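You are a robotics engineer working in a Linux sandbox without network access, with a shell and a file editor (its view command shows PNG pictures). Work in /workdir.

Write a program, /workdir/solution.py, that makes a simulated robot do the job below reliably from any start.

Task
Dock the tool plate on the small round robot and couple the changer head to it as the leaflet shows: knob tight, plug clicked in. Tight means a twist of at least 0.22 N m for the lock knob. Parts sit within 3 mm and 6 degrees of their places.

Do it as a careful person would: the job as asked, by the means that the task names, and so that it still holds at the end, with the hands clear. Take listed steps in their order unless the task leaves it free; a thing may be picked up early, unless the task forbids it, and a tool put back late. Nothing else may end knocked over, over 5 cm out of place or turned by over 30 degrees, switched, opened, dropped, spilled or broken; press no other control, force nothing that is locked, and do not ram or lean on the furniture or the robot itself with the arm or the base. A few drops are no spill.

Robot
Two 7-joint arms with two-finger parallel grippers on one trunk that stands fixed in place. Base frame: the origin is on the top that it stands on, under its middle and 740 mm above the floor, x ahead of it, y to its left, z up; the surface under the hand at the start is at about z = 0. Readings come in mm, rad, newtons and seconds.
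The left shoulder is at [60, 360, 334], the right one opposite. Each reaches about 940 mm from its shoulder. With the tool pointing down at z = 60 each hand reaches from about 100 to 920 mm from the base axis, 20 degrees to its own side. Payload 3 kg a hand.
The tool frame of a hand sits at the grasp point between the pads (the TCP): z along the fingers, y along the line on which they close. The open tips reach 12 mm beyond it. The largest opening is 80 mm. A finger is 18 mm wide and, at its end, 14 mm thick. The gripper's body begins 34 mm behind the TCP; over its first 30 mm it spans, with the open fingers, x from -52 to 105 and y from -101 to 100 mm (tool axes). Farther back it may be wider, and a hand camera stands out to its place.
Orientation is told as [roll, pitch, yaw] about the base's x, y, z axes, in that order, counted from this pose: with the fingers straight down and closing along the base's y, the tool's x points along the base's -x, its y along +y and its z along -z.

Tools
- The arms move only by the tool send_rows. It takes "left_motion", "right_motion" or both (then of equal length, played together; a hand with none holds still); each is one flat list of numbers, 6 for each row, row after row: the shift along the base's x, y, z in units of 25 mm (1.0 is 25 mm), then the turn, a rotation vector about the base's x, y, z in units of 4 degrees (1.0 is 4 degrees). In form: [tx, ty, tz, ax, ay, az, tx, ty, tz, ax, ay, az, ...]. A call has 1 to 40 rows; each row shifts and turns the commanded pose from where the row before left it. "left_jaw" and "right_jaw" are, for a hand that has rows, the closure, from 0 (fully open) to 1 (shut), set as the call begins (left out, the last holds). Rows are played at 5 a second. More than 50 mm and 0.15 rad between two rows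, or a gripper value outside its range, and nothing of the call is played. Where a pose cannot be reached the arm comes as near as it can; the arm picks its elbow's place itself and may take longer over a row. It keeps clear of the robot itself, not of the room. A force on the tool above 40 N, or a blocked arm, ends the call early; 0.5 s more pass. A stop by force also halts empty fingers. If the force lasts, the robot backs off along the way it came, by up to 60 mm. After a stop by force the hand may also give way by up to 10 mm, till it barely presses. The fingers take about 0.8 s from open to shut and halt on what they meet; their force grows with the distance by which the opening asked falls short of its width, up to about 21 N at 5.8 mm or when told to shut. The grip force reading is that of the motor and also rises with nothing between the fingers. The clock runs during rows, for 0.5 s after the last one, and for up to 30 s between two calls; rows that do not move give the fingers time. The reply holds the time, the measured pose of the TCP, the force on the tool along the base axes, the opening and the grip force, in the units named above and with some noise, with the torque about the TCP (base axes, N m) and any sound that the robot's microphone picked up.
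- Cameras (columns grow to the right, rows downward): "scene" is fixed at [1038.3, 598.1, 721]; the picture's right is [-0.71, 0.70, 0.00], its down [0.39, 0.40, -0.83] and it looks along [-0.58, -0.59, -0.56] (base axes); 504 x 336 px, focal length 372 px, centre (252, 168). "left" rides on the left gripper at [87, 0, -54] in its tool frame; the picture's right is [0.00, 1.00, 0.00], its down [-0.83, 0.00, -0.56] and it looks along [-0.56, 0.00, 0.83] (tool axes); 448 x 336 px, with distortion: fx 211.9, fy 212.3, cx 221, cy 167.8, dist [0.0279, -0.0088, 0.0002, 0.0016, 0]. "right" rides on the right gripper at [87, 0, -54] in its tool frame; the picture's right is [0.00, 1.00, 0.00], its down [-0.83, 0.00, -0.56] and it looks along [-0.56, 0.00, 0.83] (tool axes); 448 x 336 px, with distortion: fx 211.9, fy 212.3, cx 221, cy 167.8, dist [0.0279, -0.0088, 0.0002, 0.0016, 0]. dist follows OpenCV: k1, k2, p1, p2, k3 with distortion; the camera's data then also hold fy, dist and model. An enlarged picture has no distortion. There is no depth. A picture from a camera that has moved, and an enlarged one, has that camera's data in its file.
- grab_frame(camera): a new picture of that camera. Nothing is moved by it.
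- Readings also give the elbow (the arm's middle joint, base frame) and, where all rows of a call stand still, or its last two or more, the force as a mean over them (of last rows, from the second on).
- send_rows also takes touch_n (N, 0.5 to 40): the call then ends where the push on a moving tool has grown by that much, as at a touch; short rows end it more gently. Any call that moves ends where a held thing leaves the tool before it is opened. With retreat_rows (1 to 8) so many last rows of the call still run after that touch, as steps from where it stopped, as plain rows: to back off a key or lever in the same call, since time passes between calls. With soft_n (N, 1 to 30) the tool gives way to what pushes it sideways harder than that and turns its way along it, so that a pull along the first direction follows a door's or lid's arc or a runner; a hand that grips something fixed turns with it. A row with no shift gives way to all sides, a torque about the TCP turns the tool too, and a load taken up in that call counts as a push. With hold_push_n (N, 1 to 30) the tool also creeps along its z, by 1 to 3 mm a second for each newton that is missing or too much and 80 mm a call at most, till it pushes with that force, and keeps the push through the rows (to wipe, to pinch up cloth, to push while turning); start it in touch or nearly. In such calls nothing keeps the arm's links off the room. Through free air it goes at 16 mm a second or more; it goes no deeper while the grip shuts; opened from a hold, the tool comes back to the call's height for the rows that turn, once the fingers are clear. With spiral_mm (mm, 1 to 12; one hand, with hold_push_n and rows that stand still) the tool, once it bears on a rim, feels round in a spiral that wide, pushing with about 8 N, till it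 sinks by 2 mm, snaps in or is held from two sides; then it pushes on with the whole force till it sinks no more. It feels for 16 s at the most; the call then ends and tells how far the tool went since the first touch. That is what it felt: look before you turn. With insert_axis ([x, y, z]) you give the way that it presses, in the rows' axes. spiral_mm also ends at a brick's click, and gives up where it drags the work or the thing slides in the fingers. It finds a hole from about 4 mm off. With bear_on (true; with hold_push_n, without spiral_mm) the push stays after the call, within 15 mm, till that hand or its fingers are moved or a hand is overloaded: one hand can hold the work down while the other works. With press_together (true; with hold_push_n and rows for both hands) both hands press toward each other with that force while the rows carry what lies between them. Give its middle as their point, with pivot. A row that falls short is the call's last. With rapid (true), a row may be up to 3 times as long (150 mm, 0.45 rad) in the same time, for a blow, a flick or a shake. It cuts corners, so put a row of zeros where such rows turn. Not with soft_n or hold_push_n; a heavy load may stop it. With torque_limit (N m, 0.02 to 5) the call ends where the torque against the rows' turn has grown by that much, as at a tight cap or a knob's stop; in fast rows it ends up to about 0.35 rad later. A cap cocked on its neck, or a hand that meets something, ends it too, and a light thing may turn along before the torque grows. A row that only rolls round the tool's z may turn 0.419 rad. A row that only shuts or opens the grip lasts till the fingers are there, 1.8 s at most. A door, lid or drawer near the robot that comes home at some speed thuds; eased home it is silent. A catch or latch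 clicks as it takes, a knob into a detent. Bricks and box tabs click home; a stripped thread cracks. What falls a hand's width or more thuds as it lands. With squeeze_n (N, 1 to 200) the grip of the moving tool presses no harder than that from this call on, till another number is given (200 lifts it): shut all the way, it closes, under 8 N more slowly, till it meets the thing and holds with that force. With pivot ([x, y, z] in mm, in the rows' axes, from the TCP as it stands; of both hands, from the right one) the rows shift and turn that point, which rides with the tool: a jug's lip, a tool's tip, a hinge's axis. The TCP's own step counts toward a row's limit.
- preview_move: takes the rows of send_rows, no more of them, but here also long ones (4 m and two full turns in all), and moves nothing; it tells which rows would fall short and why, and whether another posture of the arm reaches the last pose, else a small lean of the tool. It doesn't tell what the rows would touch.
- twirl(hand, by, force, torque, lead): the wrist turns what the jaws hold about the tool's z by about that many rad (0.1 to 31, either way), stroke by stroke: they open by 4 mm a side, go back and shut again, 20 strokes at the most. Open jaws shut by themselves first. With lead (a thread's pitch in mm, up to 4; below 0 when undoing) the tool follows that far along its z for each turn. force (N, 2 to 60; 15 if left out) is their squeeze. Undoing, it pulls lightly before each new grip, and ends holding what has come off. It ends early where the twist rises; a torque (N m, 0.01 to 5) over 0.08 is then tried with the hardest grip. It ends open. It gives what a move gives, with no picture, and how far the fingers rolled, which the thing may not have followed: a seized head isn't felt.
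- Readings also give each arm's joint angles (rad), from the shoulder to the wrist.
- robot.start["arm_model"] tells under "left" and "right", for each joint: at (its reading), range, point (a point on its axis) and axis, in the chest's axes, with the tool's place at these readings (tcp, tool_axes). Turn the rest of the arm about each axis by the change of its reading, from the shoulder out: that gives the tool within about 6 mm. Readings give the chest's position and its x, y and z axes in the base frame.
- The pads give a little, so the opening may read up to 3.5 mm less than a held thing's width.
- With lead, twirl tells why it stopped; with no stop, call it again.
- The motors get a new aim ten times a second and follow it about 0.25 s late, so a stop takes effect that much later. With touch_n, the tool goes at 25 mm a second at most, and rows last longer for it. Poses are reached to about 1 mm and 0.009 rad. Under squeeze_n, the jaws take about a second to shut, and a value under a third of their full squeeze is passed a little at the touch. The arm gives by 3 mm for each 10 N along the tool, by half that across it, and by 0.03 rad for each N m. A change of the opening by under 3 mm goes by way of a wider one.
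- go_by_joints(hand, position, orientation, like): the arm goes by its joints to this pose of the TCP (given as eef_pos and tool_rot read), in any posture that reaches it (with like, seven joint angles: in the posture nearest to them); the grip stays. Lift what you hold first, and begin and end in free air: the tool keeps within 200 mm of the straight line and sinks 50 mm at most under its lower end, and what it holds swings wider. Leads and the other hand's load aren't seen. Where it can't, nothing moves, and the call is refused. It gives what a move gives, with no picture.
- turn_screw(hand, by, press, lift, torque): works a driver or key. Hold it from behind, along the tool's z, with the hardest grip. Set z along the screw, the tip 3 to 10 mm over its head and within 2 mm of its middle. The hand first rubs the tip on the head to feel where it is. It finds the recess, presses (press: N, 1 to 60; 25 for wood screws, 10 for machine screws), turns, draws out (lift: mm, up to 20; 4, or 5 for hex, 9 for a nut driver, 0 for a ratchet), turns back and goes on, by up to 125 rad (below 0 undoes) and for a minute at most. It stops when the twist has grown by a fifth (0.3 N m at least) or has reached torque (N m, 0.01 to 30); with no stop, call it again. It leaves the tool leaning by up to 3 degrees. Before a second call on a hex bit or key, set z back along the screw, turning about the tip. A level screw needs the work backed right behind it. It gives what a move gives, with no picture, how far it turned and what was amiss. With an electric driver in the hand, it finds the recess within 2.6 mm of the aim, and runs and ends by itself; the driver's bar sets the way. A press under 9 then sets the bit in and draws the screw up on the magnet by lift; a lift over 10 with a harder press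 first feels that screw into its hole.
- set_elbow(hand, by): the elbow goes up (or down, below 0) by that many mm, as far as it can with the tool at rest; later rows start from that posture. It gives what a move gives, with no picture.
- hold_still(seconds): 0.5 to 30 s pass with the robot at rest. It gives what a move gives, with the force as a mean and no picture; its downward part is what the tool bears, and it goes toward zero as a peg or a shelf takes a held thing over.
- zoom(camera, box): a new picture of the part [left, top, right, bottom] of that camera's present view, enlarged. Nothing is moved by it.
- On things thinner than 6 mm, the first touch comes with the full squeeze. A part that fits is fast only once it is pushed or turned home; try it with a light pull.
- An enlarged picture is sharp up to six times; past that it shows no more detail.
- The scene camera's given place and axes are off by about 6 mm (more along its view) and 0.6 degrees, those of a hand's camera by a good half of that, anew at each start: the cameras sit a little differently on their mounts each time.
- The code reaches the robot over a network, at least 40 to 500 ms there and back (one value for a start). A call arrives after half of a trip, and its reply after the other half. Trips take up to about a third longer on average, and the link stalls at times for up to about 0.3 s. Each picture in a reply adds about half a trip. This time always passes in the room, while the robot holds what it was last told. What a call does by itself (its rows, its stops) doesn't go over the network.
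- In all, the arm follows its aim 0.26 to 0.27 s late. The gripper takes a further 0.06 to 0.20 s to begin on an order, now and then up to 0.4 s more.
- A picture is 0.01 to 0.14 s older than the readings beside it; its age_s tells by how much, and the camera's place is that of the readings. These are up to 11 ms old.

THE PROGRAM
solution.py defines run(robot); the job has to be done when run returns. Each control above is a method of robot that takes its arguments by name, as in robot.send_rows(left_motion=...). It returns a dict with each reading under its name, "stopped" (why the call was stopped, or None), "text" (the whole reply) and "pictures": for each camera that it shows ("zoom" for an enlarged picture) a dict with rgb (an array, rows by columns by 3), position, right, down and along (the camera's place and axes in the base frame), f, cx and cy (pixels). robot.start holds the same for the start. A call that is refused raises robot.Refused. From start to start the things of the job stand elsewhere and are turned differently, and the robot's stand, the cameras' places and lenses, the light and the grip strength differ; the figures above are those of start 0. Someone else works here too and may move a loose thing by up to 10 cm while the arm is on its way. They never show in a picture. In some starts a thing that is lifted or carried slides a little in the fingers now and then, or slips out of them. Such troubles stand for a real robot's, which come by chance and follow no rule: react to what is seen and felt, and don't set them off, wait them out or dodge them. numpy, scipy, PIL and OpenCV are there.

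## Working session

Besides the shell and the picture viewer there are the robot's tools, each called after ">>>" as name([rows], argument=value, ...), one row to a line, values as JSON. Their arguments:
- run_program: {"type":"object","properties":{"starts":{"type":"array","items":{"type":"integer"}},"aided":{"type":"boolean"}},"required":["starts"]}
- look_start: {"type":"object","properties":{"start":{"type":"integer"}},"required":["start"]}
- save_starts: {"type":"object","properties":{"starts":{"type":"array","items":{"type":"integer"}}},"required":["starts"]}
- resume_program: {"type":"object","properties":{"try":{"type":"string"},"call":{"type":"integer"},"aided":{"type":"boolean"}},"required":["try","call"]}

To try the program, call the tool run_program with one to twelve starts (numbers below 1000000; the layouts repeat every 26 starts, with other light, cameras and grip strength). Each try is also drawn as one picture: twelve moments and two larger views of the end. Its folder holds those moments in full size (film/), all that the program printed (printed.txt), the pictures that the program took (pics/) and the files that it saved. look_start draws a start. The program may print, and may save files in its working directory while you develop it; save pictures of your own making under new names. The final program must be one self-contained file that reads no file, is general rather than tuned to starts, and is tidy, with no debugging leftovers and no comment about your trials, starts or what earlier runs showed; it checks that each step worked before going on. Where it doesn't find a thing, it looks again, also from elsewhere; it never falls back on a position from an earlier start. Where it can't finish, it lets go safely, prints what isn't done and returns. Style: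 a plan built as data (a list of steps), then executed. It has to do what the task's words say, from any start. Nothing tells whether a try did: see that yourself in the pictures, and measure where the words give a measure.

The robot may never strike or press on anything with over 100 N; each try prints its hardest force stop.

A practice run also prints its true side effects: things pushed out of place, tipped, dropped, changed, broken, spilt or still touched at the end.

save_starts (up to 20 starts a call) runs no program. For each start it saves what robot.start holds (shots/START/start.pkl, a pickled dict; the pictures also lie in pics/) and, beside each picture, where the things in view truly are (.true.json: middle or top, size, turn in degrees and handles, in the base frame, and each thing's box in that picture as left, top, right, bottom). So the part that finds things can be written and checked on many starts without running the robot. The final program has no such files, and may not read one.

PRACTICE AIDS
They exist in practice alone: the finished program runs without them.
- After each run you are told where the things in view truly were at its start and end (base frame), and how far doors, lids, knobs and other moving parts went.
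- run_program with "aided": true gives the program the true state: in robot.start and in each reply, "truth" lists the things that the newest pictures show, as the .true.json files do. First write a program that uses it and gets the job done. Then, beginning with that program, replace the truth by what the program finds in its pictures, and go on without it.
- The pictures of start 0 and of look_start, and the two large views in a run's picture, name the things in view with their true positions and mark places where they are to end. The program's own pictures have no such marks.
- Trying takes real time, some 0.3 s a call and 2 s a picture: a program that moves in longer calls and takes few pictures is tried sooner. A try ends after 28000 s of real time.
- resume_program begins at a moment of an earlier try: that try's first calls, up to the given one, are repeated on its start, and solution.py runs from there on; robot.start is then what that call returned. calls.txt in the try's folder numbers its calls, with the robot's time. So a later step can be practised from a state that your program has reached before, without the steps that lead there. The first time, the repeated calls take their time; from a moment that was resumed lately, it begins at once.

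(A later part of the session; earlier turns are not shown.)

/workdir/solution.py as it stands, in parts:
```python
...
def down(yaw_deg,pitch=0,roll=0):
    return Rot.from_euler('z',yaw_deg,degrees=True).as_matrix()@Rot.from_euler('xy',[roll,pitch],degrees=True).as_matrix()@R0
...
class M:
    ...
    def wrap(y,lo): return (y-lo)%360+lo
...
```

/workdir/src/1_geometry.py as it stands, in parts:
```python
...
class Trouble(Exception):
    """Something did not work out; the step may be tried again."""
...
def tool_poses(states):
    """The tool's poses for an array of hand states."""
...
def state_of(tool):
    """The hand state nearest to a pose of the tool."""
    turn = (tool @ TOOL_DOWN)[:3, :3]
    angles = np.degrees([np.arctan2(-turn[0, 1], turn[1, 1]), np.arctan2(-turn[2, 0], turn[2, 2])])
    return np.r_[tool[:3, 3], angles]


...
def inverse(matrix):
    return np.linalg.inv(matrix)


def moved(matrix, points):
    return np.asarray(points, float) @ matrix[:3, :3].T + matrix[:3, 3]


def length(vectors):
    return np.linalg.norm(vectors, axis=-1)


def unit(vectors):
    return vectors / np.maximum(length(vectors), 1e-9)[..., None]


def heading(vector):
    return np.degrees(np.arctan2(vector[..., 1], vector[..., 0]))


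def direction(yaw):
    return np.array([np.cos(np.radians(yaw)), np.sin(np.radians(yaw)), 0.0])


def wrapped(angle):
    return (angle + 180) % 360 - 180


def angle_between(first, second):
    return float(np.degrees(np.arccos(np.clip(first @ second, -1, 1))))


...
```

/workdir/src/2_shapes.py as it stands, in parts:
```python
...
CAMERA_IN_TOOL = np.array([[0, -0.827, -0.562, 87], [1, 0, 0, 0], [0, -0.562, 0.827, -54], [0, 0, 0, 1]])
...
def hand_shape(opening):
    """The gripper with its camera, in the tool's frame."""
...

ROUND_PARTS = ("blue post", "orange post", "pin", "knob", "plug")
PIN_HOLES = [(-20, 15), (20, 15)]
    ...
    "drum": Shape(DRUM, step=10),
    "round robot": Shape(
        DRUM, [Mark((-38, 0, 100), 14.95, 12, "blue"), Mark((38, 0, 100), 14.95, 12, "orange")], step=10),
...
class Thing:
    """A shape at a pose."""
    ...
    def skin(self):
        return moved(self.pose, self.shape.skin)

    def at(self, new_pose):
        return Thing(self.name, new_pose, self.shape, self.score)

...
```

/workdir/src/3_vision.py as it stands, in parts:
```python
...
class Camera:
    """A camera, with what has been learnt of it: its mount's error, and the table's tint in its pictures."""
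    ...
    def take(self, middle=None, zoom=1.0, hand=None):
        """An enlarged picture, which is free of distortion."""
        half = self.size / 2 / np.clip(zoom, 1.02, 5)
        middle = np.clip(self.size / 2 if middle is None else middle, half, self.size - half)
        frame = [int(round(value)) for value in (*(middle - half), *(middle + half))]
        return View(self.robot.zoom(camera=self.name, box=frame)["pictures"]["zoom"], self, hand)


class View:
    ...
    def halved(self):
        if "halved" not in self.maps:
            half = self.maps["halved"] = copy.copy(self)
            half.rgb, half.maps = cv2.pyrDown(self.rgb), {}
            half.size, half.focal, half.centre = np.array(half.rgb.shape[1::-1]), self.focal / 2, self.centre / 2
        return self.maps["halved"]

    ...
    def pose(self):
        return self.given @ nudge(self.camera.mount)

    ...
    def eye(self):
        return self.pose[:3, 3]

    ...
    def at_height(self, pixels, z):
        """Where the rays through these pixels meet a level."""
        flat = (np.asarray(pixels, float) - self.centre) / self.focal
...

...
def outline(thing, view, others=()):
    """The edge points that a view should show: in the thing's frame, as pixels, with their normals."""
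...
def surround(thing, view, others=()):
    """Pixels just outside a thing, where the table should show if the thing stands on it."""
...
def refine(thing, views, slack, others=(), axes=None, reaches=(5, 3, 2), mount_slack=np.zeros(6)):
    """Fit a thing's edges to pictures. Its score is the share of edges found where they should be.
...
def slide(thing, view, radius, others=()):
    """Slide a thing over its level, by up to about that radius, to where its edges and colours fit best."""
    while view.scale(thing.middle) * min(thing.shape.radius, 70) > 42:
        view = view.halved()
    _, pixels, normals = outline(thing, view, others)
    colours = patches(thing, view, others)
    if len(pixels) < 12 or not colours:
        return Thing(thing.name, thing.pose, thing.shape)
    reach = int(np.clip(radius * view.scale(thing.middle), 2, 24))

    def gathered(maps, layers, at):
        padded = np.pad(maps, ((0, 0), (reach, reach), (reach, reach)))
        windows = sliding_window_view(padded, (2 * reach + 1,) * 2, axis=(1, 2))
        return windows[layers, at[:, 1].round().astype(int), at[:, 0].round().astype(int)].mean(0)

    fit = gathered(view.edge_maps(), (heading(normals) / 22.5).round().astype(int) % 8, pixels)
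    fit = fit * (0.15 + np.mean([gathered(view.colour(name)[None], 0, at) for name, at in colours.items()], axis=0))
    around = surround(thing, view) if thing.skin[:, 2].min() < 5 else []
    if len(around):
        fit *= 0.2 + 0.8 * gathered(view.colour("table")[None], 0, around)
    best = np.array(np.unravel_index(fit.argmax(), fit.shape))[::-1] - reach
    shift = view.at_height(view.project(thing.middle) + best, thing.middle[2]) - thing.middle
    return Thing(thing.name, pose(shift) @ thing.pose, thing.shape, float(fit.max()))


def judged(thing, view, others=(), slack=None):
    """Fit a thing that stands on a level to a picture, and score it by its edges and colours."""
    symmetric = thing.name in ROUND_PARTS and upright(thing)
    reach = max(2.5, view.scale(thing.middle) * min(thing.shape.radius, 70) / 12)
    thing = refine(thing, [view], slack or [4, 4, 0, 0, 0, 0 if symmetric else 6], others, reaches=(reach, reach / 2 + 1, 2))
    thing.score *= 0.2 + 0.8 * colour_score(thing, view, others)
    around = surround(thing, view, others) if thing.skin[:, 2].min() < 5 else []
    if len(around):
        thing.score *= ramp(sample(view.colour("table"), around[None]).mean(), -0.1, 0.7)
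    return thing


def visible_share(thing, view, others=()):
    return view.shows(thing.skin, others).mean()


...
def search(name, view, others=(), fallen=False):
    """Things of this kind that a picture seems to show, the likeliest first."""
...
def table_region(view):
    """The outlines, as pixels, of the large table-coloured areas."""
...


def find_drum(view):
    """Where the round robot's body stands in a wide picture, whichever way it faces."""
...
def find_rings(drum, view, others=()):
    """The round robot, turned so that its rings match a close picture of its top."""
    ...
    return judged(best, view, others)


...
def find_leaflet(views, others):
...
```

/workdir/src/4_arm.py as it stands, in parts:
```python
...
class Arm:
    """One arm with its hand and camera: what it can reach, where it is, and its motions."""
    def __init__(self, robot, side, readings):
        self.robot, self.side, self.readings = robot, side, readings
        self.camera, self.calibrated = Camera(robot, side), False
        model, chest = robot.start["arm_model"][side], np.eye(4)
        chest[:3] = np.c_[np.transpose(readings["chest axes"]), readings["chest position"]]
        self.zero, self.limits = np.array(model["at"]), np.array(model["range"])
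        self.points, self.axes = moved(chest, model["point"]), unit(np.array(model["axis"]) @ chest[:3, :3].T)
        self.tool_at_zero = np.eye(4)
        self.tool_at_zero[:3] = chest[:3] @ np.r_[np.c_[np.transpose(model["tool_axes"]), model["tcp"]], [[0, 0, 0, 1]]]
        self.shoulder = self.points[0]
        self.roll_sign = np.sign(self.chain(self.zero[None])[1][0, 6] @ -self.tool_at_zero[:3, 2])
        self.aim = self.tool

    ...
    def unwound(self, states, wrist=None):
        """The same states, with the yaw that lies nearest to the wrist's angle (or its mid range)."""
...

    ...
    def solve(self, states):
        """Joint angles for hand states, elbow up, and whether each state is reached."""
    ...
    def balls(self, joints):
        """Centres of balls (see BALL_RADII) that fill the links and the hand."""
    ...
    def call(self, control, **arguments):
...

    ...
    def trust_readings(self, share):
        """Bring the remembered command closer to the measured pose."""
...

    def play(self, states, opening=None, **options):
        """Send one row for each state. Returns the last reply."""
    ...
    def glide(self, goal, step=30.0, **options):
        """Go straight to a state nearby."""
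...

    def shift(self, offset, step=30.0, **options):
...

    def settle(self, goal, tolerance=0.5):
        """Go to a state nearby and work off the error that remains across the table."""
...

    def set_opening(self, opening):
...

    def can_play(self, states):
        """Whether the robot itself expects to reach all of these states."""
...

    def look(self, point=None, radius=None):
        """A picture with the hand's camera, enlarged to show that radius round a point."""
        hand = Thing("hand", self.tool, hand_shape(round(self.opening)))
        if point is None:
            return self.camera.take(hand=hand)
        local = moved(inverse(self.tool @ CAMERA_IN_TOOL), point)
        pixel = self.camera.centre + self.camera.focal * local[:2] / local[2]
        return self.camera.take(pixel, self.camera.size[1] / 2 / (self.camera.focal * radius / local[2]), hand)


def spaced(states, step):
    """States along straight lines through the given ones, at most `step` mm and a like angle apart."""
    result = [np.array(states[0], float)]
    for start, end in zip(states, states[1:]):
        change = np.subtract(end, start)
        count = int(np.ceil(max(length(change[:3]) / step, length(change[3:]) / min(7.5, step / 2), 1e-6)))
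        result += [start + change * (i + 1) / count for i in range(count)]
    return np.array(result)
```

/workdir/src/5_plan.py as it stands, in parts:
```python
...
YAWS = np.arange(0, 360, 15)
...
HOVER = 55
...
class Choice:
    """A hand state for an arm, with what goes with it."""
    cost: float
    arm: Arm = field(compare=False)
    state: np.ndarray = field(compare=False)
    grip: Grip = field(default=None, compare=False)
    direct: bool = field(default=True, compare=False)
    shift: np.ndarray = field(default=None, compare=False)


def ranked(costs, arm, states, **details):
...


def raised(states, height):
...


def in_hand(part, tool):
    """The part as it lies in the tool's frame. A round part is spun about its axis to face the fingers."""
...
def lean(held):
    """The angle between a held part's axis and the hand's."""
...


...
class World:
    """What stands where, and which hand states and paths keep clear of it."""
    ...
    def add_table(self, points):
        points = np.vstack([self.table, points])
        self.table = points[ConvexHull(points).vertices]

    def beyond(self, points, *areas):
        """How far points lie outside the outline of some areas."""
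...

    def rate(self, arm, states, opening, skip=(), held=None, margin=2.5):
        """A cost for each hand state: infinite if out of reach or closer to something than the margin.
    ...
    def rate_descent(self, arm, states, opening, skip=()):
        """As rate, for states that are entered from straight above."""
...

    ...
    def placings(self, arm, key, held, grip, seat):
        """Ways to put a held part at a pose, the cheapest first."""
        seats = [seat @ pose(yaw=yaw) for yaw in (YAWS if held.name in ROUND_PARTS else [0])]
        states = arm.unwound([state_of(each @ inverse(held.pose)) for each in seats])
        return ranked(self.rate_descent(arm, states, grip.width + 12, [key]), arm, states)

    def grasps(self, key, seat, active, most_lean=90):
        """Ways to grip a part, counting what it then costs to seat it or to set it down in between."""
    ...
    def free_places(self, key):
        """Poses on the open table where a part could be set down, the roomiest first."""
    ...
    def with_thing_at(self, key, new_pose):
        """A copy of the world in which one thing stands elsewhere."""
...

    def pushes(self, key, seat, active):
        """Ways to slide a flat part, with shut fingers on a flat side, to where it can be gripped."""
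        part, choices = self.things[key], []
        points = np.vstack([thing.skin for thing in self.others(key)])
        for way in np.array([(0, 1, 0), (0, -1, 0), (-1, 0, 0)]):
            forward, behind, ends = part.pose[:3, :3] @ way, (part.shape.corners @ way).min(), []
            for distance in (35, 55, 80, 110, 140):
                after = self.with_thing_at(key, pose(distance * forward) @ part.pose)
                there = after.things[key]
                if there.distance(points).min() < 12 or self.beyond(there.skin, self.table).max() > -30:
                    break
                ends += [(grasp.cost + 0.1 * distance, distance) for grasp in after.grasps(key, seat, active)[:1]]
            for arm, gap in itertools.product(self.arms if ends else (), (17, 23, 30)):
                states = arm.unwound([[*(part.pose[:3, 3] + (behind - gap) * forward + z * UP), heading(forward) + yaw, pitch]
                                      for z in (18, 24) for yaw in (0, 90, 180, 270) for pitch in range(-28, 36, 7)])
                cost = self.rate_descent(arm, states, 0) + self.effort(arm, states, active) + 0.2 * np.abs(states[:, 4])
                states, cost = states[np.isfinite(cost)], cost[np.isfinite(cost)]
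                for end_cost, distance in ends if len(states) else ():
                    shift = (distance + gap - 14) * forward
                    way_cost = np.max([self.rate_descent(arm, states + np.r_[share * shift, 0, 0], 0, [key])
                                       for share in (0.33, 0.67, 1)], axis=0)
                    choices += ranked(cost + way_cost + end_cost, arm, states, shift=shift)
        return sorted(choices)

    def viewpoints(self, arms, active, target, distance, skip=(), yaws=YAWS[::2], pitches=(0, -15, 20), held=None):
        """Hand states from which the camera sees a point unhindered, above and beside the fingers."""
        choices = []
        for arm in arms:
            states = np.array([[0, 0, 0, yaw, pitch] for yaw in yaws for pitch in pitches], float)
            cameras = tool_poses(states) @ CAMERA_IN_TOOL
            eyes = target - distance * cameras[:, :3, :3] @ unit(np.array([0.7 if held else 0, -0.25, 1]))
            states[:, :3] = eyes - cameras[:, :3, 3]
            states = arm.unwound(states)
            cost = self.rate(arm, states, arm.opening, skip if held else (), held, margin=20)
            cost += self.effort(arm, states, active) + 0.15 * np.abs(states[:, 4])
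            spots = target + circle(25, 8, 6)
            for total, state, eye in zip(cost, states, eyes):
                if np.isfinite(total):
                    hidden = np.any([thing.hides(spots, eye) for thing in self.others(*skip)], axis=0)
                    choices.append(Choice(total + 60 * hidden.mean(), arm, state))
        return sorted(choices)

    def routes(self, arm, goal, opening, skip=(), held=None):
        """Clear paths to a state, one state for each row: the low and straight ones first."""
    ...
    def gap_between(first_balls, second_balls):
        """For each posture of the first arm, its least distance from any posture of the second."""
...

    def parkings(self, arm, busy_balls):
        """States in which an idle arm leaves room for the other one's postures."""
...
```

View /workdir/v/a.png

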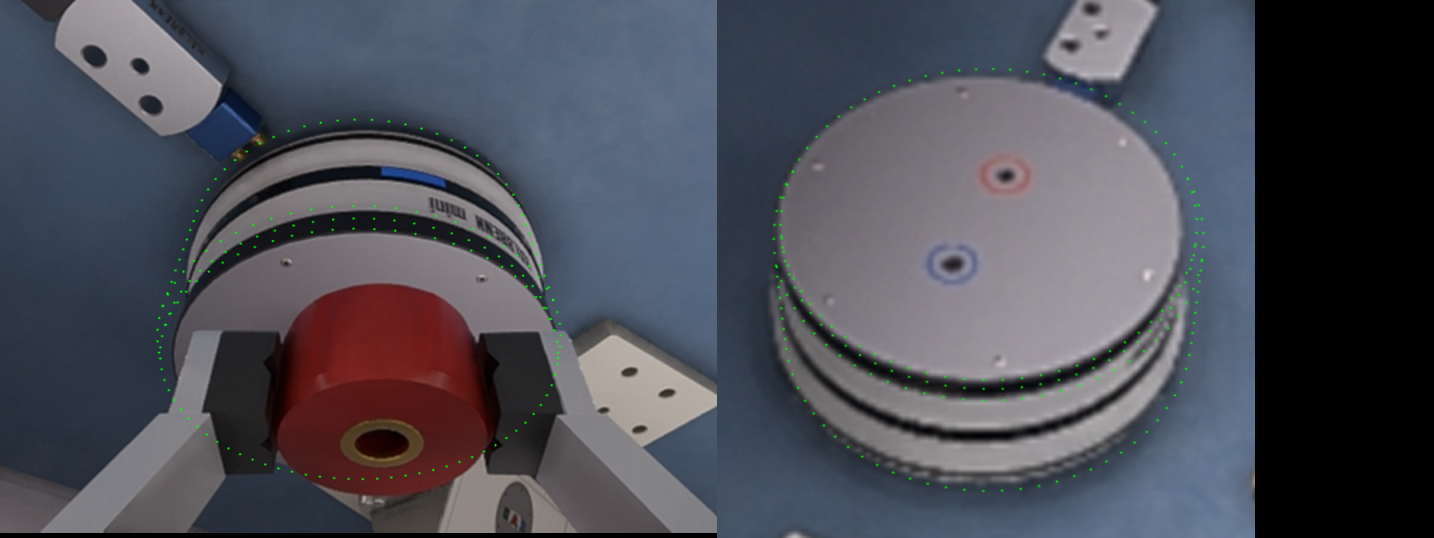

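```bash
cd /workdir; grep -o "strokes[^']*" runs/008_start12/printed.txt | head -3; grep -o "left_joint angles[^']*" runs/008_start12/printed.txt | tail -3
sed -i 's/^DRUM = .*/DRUM = [turned("grey", (115, 88), (115, 100), count=72), turned("", (126, 10), (126, 45), (118, 86), count=72)]/' src/2_shapes.py
cat > src/6_job.py <<'E'
# ----------------------------------------------------------------------------------------- job

@dataclass(frozen=True)
class Step:
    """Bring a part to its seat: where its foot ends up on its base, and how far it sinks to get there."""
    action: str
    part: str
    base: str
    seat: tuple
    depth: float


PLAN = [
    Step("set_in", "blue post", "round robot", (-38, 0, 88), 12),
    Step("set_in", "orange post", "round robot", (38, 0, 88), 12),
    Step("set_in", "plate", "round robot", (0, 0, 124), 13),
    Step("set_in", "pin 1", "plate", (*PIN_HOLES[0], 4), 12),
    Step("set_in", "pin 2", "plate", (*PIN_HOLES[1], 4), 12),
    Step("set_in", "head", "plate", (0, 0, 16), 38),
    Step("screw_on", "knob", "head", (0, 0, 26), 12),
    Step("click_in", "plug", "head", (64, 0, 16), 10),
]
SEARCH_ORDER = ("holder", "plate", "head", "knob", "plug", "blue post", "orange post", "pin 1", "pin 2")
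ATTEMPTS = 7
SURE = 0.42
THREAD_PITCH = 1.25
TIGHTENING_TWIST = 0.35


def kind_of(key):
    return key.rstrip(" 12")


class Job:
    """Carries out the plan, checking each step by touch and by eye."""

    def __init__(self, robot):
        readings = dict(robot.start)
        self.arms = [Arm(robot, side, readings) for side in ("left", "right")]
        self.scene = Camera(robot, "scene")
        self.world = World(self.arms)
        self.things = self.world.things
        self.arm = self.arms[0]
        self.held = self.held_key = self.grip = None
        self.last_seen = {}

    # Getting about.

    def travel(self, arm, goal, opening=None, onward=None, skip=()):
        """Take a clear path to a state, from which another can be reached. False if there is none."""
        held = self.held if arm is self.arm else None
        skip = [*skip, self.held_key]
        for states in self.world.routes(arm, goal, opening or arm.opening, skip, held)[:2]:
            whole = states if onward is None else np.vstack([states, spaced([goal, onward], 30)[1:]])
            self.make_room(arm, whole)
            if arm.can_play(whole):
                self.arm = arm
                self.checked(arm.play(states, opening))
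                if length(arm.state[:3] - goal[:3]) > 10:
                    raise Trouble("the arm fell short of its goal")
                return True
        return False

    def travel_to_any(self, choices):
        if not any(self.travel(choice.arm, choice.state) for choice in choices[:5]):
            raise Trouble("no clear way for the arm")

    def make_room(self, arm, states):
        """Park the other arm if it stands near these states."""
        idle = self.arms[arm is self.arms[0]]
        here, busy = arm.balls(arm.joints), arm.balls(arm.solve(states)[0])
        if self.world.gap_between(idle.balls(idle.joints), busy)[0] > 40:
            return
        above_work = arm.unwound([[*self.things["round robot"].pose[:2, 3], 200, yaw, 0] for yaw in (0, 90)])
        for choice in self.world.parkings(idle, np.r_[busy, arm.balls(arm.solve(above_work)[0])])[:8]:
            for route in self.world.routes(idle, choice.state, idle.opening, [self.held_key]):
                gaps = self.world.gap_between(idle.balls(idle.solve(route)[0]), here)
                if gaps.min() > min(gaps[0] - 5, 15) and idle.can_play(route):
                    self.checked(idle.play(route))
                    return

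    @staticmethod
    def checked(reply):
        if reply["stopped"]:
            raise Trouble(reply["stopped"])

    def rise(self, height=HOVER):
        self.checked(self.arm.shift(height * UP, 20))

    # Looking.

    def prepare(self):
        """Find the round robot, survey the table round it, and tune both hand cameras on its rings."""
        overview = self.scene.take()
        self.note_table(overview)
        self.things["round robot"] = find_drum(overview)
        self.arm = min(self.arms, key=lambda arm: abs(length(self.centre - arm.shoulder * (1, 1, 0)) - 500))
        views = [view for azimuth in self.compass(4) for view in self.survey(azimuth)]
        self.note_leaflet([overview, *views])
        for arm in sorted(self.arms, key=lambda arm: arm is not self.arm):
            self.calibrate(arm)
        self.note_leaflet([view for view in views if view.hand], self.things.get("leaflet"))
        self.spot(SEARCH_ORDER, views)

    @property
    def centre(self):
        return self.things["round robot"].pose[:3, 3] * (1, 1, 0)

    def compass(self, count):
        """Directions all round, in an order that the wrist can follow without unwinding."""
        azimuths = [self.arm.unwound([*self.centre, 360 * i / count, 0])[3] for i in range(count)]
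        return sorted(azimuths, key=lambda yaw: yaw * np.sign(np.mean(azimuths) - self.arm.state[3] + 1e-6))

    def survey(self, azimuth, radius=270, distance=480):
        """Two pictures of the table, looking outward from the round robot."""
        target = self.centre + radius * direction(azimuth)
        choices = self.world.viewpoints(self.arms, self.arm, target, distance, yaws=azimuth + np.array([0, -20, 20]),
                                        pitches=(0, 12, -12))
        if not any(self.travel(choice.arm, choice.state, 80) for choice in choices[:4]):
            return []
        views = [self.arm.look_at_pixel((column, 0), 1.75) for column in (0, self.arm.camera.size[0])]
        for view in views:
            self.note_table(view)
        return views

    def note_table(self, view):
        for border in table_region(view):
            points = view.at_height(border[::4, 0], 0)[:, :2]
            self.world.add_table(points[length(points - view.eye[:2]) < 1.8 * view.eye[2]])

    def note_leaflet(self, views, known=None):
        others = self.world.others("leaflet")
        leaflet = refine(known, views, [10, 10, 0, 0, 0, 3], others, reaches=(8, 4)) if known else find_leaflet(views, others)
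        if leaflet:
            self.things["leaflet"] = leaflet

    def calibrate(self, arm):
        """Look at the rings from several sides to learn how the camera sits on the hand."""
        known, top = self.things["round robot"], self.centre + 100 * UP
        for distance in (300, 380, 250):
            self.travel_to_any(self.world.viewpoints([arm], arm, top, distance, ["round robot"]))
            views = [arm.look(top, 150)]
            found = find_rings(Thing("drum", pose(self.centre)), views[0])
            if found.score > SURE:
                break
        else:
            raise Trouble("the round robot's rings are not to be seen")
        top = moved(found.pose, 100 * UP)
        for azimuth, distance, pitch in zip(self.compass(4), (150, 210, 150, 210), (0, 20, 20, 0)):
            choices = self.world.viewpoints([arm], arm, top, distance, yaws=azimuth + np.array([0, -25, 25]),
                                            pitches=(pitch, pitch - 15))
            if any(self.travel(arm, choice.state) for choice in choices[:3]):
                views.append(arm.look(top, 65))
        for halvings in (2, 1, 0):
            level = views
            for _ in range(halvings):
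                level = [view.halved() for view in level]
            found = refine(found, level, [6, 6, 0, 0, 0, 3], reaches=(4, 3, 2), mount_slack=[4, 4, 4, 0.6, 0.6, 0.6])
        if found.score < SURE:
            raise Trouble("the camera could not be tuned on the rings")
        if known.name == "drum":
            self.things["round robot"] = found
        else:
            arm.set_bias(known.pose[:3, 3] - found.pose[:3, 3])

    def spot(self, keys, views, fallen=False):
        """Note those of the things that are not known yet and show in these pictures."""
        for key in keys:
            if key not in self.things:
                found = [thing for view in views for thing in search(kind_of(key), view, self.world.others(), fallen)]
                best = max(found, key=lambda thing: thing.score, default=None)
                if best and best.score > SURE:
                    self.things[key] = best

    def forget(self, key):
        if key in self.things:
            self.last_seen[key] = self.things.pop(key).middle

    def outlooks(self, key):
        """Pictures from more and more places: where the part was last seen, then all round."""
        if key in self.last_seen:
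            for distance in (300, 430):
                choices = self.world.viewpoints(self.arms, self.arm, self.last_seen[key] * (1, 1, 0), distance)
                if any(self.travel(choice.arm, choice.state, 80) for choice in choices[:4]):
                    yield [self.arm.look_at_pixel((column, 0), 1.6) for column in (0, self.arm.camera.size[0])]
        for count, radius, distance in ((4, 230, 480), (7, 200, 340), (7, 430, 400)):
            for azimuth in self.compass(count):
                if self.world.beyond(self.centre + radius * direction(azimuth), self.world.table) < 0:
                    yield self.survey(azimuth, radius, distance)

    def find(self, key):
        """Make sure that a part's place is known."""
        for views in () if key in self.things else self.outlooks(key):
            for fallen in (False, True):
                self.spot([key], views, fallen)
            if key in self.things:
                break
        if key not in self.things:
            raise Trouble(f"the {key} is not to be seen")

    def look_again(self, key):
        """Measure a loose part from close by. One that has gone is forgotten."""
        part, others = self.things[key], self.world.others(key)
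        view = self.arm.look(part.middle, min(part.shape.radius, 70) + 22)
        found = judged(slide(part, view, 14, others), view, others)
        if found.score < SURE:
            self.forget(key)
            views = [self.arm.look()]
            for fallen in (False, True):
                self.spot([key], views, fallen)
            raise Trouble(f"the {key} is not where it was")
        self.things[key] = found
        return found

    def look_in_hand(self):
        """Measure how the held part lies in the fingers. Returns the picture."""
        arm, tool = self.arm, self.arm.tool
        if abs(arm.opening - self.grip.width) > 4.5:
            raise Trouble(f"the {self.held_key} is not in the fingers")
        part = self.held.at(tool @ self.held.pose)
        view = arm.look(part.middle, min(part.shape.radius, 40) + 18)
        part = fit_in_hand(part, view, tool)
        if part.score < 0.25:
            raise Trouble(f"the {self.held_key} cannot be made out in the fingers")
        self.held = in_hand(part, tool)
        return view

    # Picking up and setting down.

    def seat_of(self, step):
        return self.things[step.base].pose @ pose(step.seat)

    def fetch(self, step):
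        """Get the part into a grip from which it can be seated."""
        key = step.part
        for _ in range(4):
            self.find(key)
            choices = self.world.grasps(key, self.seat_of(step), self.arm, 3 if step.action == "screw_on" else 90)
            choice = next((each for each in choices[:8] if self.travel(
                each.arm, raised(each.state, HOVER), each.grip.opening, each.state)), None)
            if choice is None:
                self.push_clear(step)
                continue
            self.pick(key, choice)
            if choice.direct:
                return
            self.set_down(step)
        raise Trouble(f"no good grip on the {key}")

    def pick(self, key, choice):
        arm, planned = self.arm, self.things[key]

        def grasp_on(part):
            change = part.pose @ inverse(planned.pose)
            state = state_of(change @ tool_poses(choice.state)[0])
            return np.r_[state[:3], choice.state[3] + wrapped(state[3] - choice.state[3]), choice.state[4]]

        state = grasp_on(self.look_again(key))
        if not np.isfinite(self.world.rate(arm, state[None], choice.grip.opening, [key], margin=1.5)[0]):
            raise Trouble(f"the {key} stands too close to something for this grip")
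        arm.settle(raised(state, HOVER - 8), 1.2)
        self.checked(arm.glide(state, 5, touch_n=6))
        part = self.look_again(key)
        state = grasp_on(part)
        if length(state[:2] - arm.state[:2]) > 7:
            raise Trouble(f"the {key} has moved")
        arm.settle(state, 0.7)
        arm.set_opening(0)
        if abs(arm.opening - choice.grip.width) > 4:
            arm.set_opening(choice.grip.opening)
            raise Trouble(f"the fingers did not close on the {key}")
        self.held, self.held_key, self.grip = in_hand(part, arm.tool), key, choice.grip
        self.held.pose[1, 3] -= moved(self.held.pose, choice.grip.tips * UP)[1]
        self.rise()

    def bring(self, seat, height):
        """Carry the held part to that height above a pose. Returns the chosen state at the pose itself."""
        for choice in self.world.placings(self.arm, self.held_key, self.held, self.grip, seat)[:5]:
            if self.travel(self.arm, raised(choice.state, height), onward=choice.state):
                return choice.state
        return None

    def state_for(self, seat, like):
        """The hand state that puts the held part at a pose."""
        held = self.held.pose
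        if self.held.name in ROUND_PARTS:
            seat = pose(seat[:3, 3], like[3] - state_of(inverse(held))[3])
        state = state_of(seat @ inverse(held))
        state[3] = like[3] + wrapped(state[3] - like[3])
        state[:3] += seat[:3, 3] - (tool_poses(state)[0] @ held)[:3, 3]
        return state

    def foot_height(self):
        return (self.arm.tool @ self.held.pose)[2, 3]

    def let_go(self):
        self.things[self.held_key] = self.held.at(self.arm.tool @ self.held.pose)
        self.arm.set_opening(min(self.grip.width + 12, 80))
        self.held = self.held_key = None
        self.rise()

    def set_down(self, step):
        """Stand the held part on a free spot of the table, where it can be gripped better."""
        key, most_lean = self.held_key, 3 if step.action == "screw_on" else 90
        for place in self.world.free_places(key)[:16]:
            if not self.world.placings(self.arm, key, self.held, self.grip, place):
                continue
            later = self.world.with_thing_at(key, place).grasps(key, self.seat_of(step), self.arm, most_lean)
            state = self.bring(place, 30) if later and later[0].direct else None
            if state is not None:
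                self.look_in_hand()
                state = self.state_for(place, state)
                self.arm.glide(raised(state, 8), 10)
                self.arm.glide(raised(state, -5), 1.5, touch_n=3)
                self.let_go()
                self.things[key] = self.things[key].at(pose(self.things[key].pose[:3, 3] * (1, 1, 0) - place[:3, 3]) @ place)
                return
        raise Trouble(f"no place to set the {key} down")

    def push_clear(self, step):
        """Slide a part that has no room round it for the hand."""
        key = step.part
        choices = [] if self.things[key].name in ROUND_PARTS else self.world.pushes(key, self.seat_of(step), self.arm)
        for choice in choices[:8]:
            if self.travel(choice.arm, raised(choice.state, HOVER), 0.1, choice.state):
                self.checked(self.arm.glide(choice.state, 5, touch_n=6))
                self.arm.shift(choice.shift, 4, touch_n=15)
                pushed = self.arm.state[:3] - choice.state[:3]
                self.things[key] = self.things[key].at(pose((pushed - choice.slack) * (1, 1, 0)) @ self.things[key].pose)
                self.arm.shift(-4 * unit(choice.shift), 4)
                self.rise()
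                self.travel_to_any(self.world.viewpoints(self.arms, self.arm, self.things[key].middle, 260, [key]))
                self.look_again(key)
                return
        raise Trouble(f"the {key} is out of reach")

    # Seating.

    def line_up(self, step):
        """Bring the held part just above its seat. Returns the hand state that would seat it."""
        state = self.bring(self.seat_of(step), step.depth + 22)
        if state is None:
            self.set_down(step)
            raise Trouble(f"the {step.part} has to be gripped anew")
        for height in (step.depth + 9, step.depth + 4):
            self.checked(self.arm.glide(raised(state, height), 8, touch_n=5))
            if height > step.depth + 5:
                view = self.look_in_hand()
                self.adjust(step.base, view, [self.held.at(self.arm.tool @ self.held.pose)])
                state = self.state_for(self.seat_of(step), state)
        self.arm.settle(raised(state, step.depth + 4))
        return state

    def adjust(self, key, view, hiding=()):
        """Correct a seated thing's place by a picture, if that shows it well."""
        others = [*self.world.others(key, self.held_key), *hiding]
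        thing = self.things[key]
        if len(outline(thing, view, others)[0]) > 45:
            found = refine(thing, [view], [0.7, 0.7, 0, 0, 0, 0.4], others, reaches=(5, 3, 2))
            if found.score > SURE:
                self.things[key] = found

    def lower(self, step, state, force, wanted=0.0):
        """Lower the part till it bears, feeling for the hole if need be, to `wanted` above its seat."""
        level = self.seat_of(step)[2, 3] + wanted
        self.arm.shift((state[2] + wanted - 4 - self.arm.state[2]) * UP, 2, touch_n=force)
        if self.foot_height() > level + 1.6:
            self.arm.play([self.arm.commanded] * 3, hold_push_n=max(force, 12), spiral_mm=3, insert_axis=[0, 0, -1])
        if self.foot_height() > level + 1.6:
            raise Trouble(f"the {step.part} stops {self.foot_height() - level:.0f} mm short")

    def set_in(self, step):
        self.lower(step, self.line_up(step), 8)
        self.let_go()

    def screw_on(self, step):
        state = self.line_up(step)
        self.lower(step, state, 4, step.depth)
        arm = self.arm
        self.things[step.part], self.held, self.held_key = self.held.at(self.seat_of(step)), None, None
        for _ in range(5):
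            reply = arm.call("twirl", hand=arm.side, by=25, lead=THREAD_PITCH, torque=TIGHTENING_TWIST)
            arm.trust_readings(1.0)
            if reply["stopped"]:
                break
            arm.settle(np.r_[state[:2], max(arm.state[2], state[2]), arm.state[3], 0], 0.8)
        self.rise()
        if "rose to the torque" not in (reply["stopped"] or ""):
            raise Trouble("the knob did not come tight")

    def click_in(self, step):
        state = self.line_up(step)
        self.lower(step, state, 8, 4)
        for force in (15, 22, 30):
            reply = self.arm.glide(raised(state, -6), 1, touch_n=force)
            if "click" in reply["text"]:
                break
        self.let_go()

    def confirm(self, step):
        """See that a part sits in its seat, looking from elsewhere too before doubting it."""
        key, seat = step.part, self.seat_of(step)
        part, others = Thing(kind_of(key), seat), self.world.others(key)
        for yaw in (None, 90, -90):
            if yaw is not None:
                self.travel_to_any(self.world.viewpoints([self.arm], self.arm, part.middle, 190, [key],
                                                         self.arm.state[3] + yaw + np.array([0, -30, 30, 180])))
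            view = self.arm.look(part.middle, min(part.shape.radius, 60) + 15)
            found = judged(part, view, others, [1.5, 1.5, 0, 0, 0, 0 if part.name in ROUND_PARTS else 1.5])
            if found.score > 0.3 and length(found.pose[:2, 3] - seat[:2, 3]) < 2.5:
                self.things[key] = found
                return
        self.forget(key)
        raise Trouble(f"the {key} does not sit in its place")

    # The whole job.

    def recover(self):
        """After trouble: note a part that has left the fingers, and get the hand up and clear."""
        arm = self.arm
        if self.held and abs(arm.opening - self.grip.width) > 4.5:
            self.things[self.held_key] = self.held.at(arm.tool @ self.held.pose)
            self.forget(self.held_key)
            self.held = self.held_key = None
        if not np.isfinite(self.world.rate(arm, arm.state[None], arm.opening, [self.held_key], self.held, margin=20)[0]):
            arm.shift(HOVER * UP, 10, touch_n=15)

    def carry_out(self, step):
        for _ in range(ATTEMPTS):
            try:
                if not self.held:
                    self.fetch(step)
                getattr(self, step.action)(step)
                self.confirm(step)
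                return True
            except Trouble as trouble:
                print(f"{step.part}: {trouble}")
                self.recover()
        return False


def run(robot):
    job = Job(robot)
    job.prepare()
    for step in PLAN:
        if not job.carry_out(step):
            break
E
python3 - <<'E'
s=open('/workdir/src/4_arm.py').read()
a=s.index('    def look(self'); b=s.index('def spaced')
s=s[:a]+'''    def set_bias(self, bias):
        """Shift what this arm reads, so that both arms agree on where things are."""
        self.camera.bias = self.camera.bias + bias
        self.aim = pose(bias) @ self.aim

    # Pictures.

    def look_at_pixel(self, pixel, zoom):
        return self.camera.take(pixel, zoom, Thing("hand", self.tool, hand_shape(round(self.opening))))

    def look(self, point=None, radius=None):
        """The camera's whole picture, or one enlarged to show that radius round a point."""
        if point is None:
            return self.look_at_pixel(None, 1)
        local = moved(inverse(self.tool @ CAMERA_IN_TOOL), point)
        pixel = self.camera.centre + self.camera.focal * local[:2] / local[2]
        return self.look_at_pixel(pixel, self.camera.size[1] / 2 / (self.camera.focal * radius / local[2]))


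'''+s[b:]
s=s.replace('self.camera, self.calibrated = Camera(robot, side), False','self.camera = Camera(robot, side)')
open('/workdir/src/4_arm.py','w').write(s)
s=open('/workdir/src/5_plan.py').read()
s=s.replace("    shift: np.ndarray = field(default=None, compare=False)\n","    shift: np.ndarray = field(default=None, compare=False)\n    slack: np.ndarray = field(default=None, compare=False)\n").replace("arm, states, shift=shift)","arm, states, shift=shift, slack=(gap - 12) * forward)")
s=s.replace("skip=(), yaws=YAWS[::2], pitches=(0, -15, 20), held=None):","skip=(), yaws=YAWS[::2], pitches=(0, -15, 20)):").replace("[0.7 if held else 0, -0.25, 1]","[0, -0.25, 1]").replace("self.rate(arm, states, arm.opening, skip if held else (), held, margin=20)","self.rate(arm, states, 80, margin=20)")
s=s.replace('''        return ranked(self.rate_descent(arm, states, grip.width + 12, [key]), arm, states)''','''        off_centre = np.abs(states[:, 3] - arm.azimuth(states) - arm.roll_sign * np.degrees(arm.limits[6].mean()))
        return ranked(self.rate_descent(arm, states, grip.width + 12, [key]) + 0.015 * off_centre, arm, states)''')
s=s.replace("        points = np.vstack([self.table, points])\n        self.table = points[ConvexHull(points).vertices]","        points = np.vstack([self.table, points]).astype(np.float32)\n        self.table = cv2.convexHull(points)[:, 0] if len(points) else points")
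open('/workdir/src/5_plan.py','w').write(s)
s=open('/workdir/src/3_vision.py').read()
s=s.replace('''def visible_share(''','''def fit_in_hand(part, view, tool):
    """Fit a held part to a picture: as it was gripped or, if that fits clearly better, slid or swung."""
    spin = 0 if part.name in ROUND_PARTS else 1.5
    best = refine(part, [view], [1.5, 0.5, 0.4, 0.4, 1, spin], axes=tool, reaches=(7, 4, 2))
    coarse = view.halved()
    guesses = [part.at(tool @ pose((0, 0, sunk), pitch=swing) @ inverse(tool) @ part.pose)
               for sunk in (-3, 0, 3, 6, 10, 14) for swing in (0, -7, 7, -15, 15, -25, 25)]
    guesses = sorted((slide(guess, coarse, 9) for guess in guesses), key=lambda each: -each.score)
    for guess in guesses[:3]:
        guess = refine(guess, [view], [3, 1, 3, 0.5, 5, 2 * spin], axes=tool, reaches=(7, 4, 2))
        sideways = abs(moved(inverse(tool), guess.middle)[1] - moved(inverse(tool), part.middle)[1])
        if guess.score > best.score + 0.08 and sideways < 3:
            best = guess
    return best


def visible_share(''')
s=s.replace('around = surround(thing, view) if thing.skin[:, 2].min() < 5 else []','around = surround(thing, view) if abs(thing.skin[:, 2].min()) < 11 else []').replace('around = surround(thing, view, others) if thing.skin[:, 2].min() < 5 else []','around = surround(thing, view, others) if abs(thing.skin[:, 2].min()) < 11 else []')
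open('/workdir/src/3_vision.py','w').write(s)
E
cat > dev/wrap.py <<'E'

# ======================= DEV WRAPPER
import pickle, time, traceback
LOG=dict(views=[],events=[]); T0=time.time(); LOGF=open('dev.txt','w'); CUR={}
def dprint(*a):
    t=CUR['job'].arms[0].readings['time_s'] if 'job' in CUR else 0
    print('%6.1f'%t,*a,file=LOGF,flush=True)
class Spy:
    def __init__(s,r): s._r=r; s.start=r.start; s.Refused=r.Refused; s.truth=r.start.get('truth')
    def __getattr__(s,n):
        f=getattr(s._r,n)
        def g(**k):
            r=f(**k)
            if n=='zoom':
                j=CUR['job']; h=k['camera']; a=[a for a in j.arms if a.side==h]
                LOG['views'].append(dict(cam=h,pic=r['pictures']['zoom'],truth=r.get('truth'),tag='/'.join(STACK[-3:]),tool=a[0].tool if a else None,opening=a[0].opening if a else None,mount=a[0].camera.mount.copy() if a else np.zeros(6),bias=a[0].camera.bias.copy() if a else np.zeros(3),things={k:(t.name,t.pose.copy()) for k,t in j.things.items()},held=(j.held_key,j.held.pose.copy()) if j.held else None))
                dprint('      pic',len(LOG['views'])-1,h)
            elif n=='preview_move':
                if 'fall short' in r['text']: dprint('      preview:',r['text'][:230].replace('\n',' '))
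            else:
                h='left' if ('left_motion' in k or k.get('hand')=='left') else 'right'
                extra=[l for l in r['text'].split('\n') if not l.startswith(('left_','right_','chest','time_s','stopped'))]
                dprint('     ',n[:5],h[0],len(k.get(h+'_motion',[]))//6,{a:(round(b,2) if isinstance(b,float) else b) for a,b in k.items() if 'motion' not in a},r[h+'_eef_pos'],np.degrees(r[h+'_tool_rot']).round(1).tolist(),'F',r[h+'_force'],'w',r[h+'_gripper_width'],'q',np.round(r[h+'_joint angles'],1).tolist() if n!='send_rows' or len(k.get(h+'_motion',[]))>60 else '',(r['stopped'] or '')[:110],str(extra)[:300] if extra else '')
            return r
        return g
STACK=[]
def brief(x):
    if isinstance(x,Thing): return '%s@%s y%.1f t%.1f s%.2f'%(x.name,x.pose[:3,3].round(1).tolist(),heading(x.pose[:2,0]),angle_between(x.pose[:3,2],UP),x.score)
    if isinstance(x,Step): return x.part
    if isinstance(x,Arm): return x.side
    if isinstance(x,Choice): return '%s c%.0f %s w%s d%s'%(x.arm.side,x.cost,x.state.round().tolist(),x.grip and x.grip.width,x.direct)
    if isinstance(x,(str,int,float)): return x
    return ''
def traced(name):
    f=getattr(Job,name)
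    def g(self,*a,**k):
        CUR['job']=self; STACK.append(name); dprint(' '*len(STACK)+name,*[brief(x) for x in a]); c0=time.process_time()
        try:
            r=f(self,*a,**k); note=''
            if name=='look_in_hand': note='%s lean %.1f'%(brief(self.held),lean(self.held))
            if name=='calibrate': note='%s mount %s bias %s'%(brief(self.things['round robot']),a[0].camera.mount.round(2),a[0].camera.bias.round(2))
            if name=='look_again': note=brief(r)
            if name=='adjust': note=brief(self.things[a[0]])
            if name=='confirm': note='%s seat %s'%(brief(self.things[a[0].part]),self.seat_of(a[0])[:3,3].round(1))
            if name=='lower': note='foot %.1f seat %.1f'%(self.foot_height(),self.seat_of(a[0])[2,3])
            if name=='spot': note='; '.join(brief(self.things[k]) if k in self.things else k+' MISSING' for k in a[0])
            if name=='note_leaflet': note=brief(self.things.get('leaflet'))
            if note or time.process_time()-c0>3: dprint(' '*len(STACK)+'=>',name,note,'cpu %.1f'%(time.process_time()-c0))
            return r
        except Trouble as t:
            dprint(' '*len(STACK)+'TROUBLE',name,t); raise
        finally: STACK.pop()
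    setattr(Job,name,g)
for n in 'prepare survey note_leaflet calibrate spot find look_again look_in_hand fetch pick set_down push_clear line_up adjust lower set_in screw_on click_in confirm recover let_go carry_out'.split(): 
    if hasattr(Job,n): traced(n)
_run=run
def run(robot):
    try: _run(Spy(robot))
    except Exception: dprint(traceback.format_exc()); print(traceback.format_exc()[-600:])
    finally:
        LOG['start']=robot.start; pickle.dump(LOG,open('log.pkl','wb')); print('real %.0f s cpu %.0f s'%(time.time()-T0,time.process_time()))
E
cat > build.sh <<'E'
#!/bin/bash
cd /workdir; cat src/*.py > main.py
if [ "$1" = final ]; then cp main.py solution.py; else cat main.py dev/wrap.py $1 > solution.py; fi
python3 -c "exec(open('main.py').read())" && wc -l main.py
E
chmod +x build.sh; ./build.sh
```

```text
strokes: 7
strokes: 6
strokes: 5
left_joint angles: [0.176, 0.291, 0.742, 2.192, -0.279, 0.74, -3.084]
left_joint angles: [-0.12, 0.457, 1.066, 2.162, -0.56, 0.831, -3.583]
left_joint angles: [0.058, 0.349, 0.878, 2.161, -0.38, 0.81, -2.505]
1629 main.py
```

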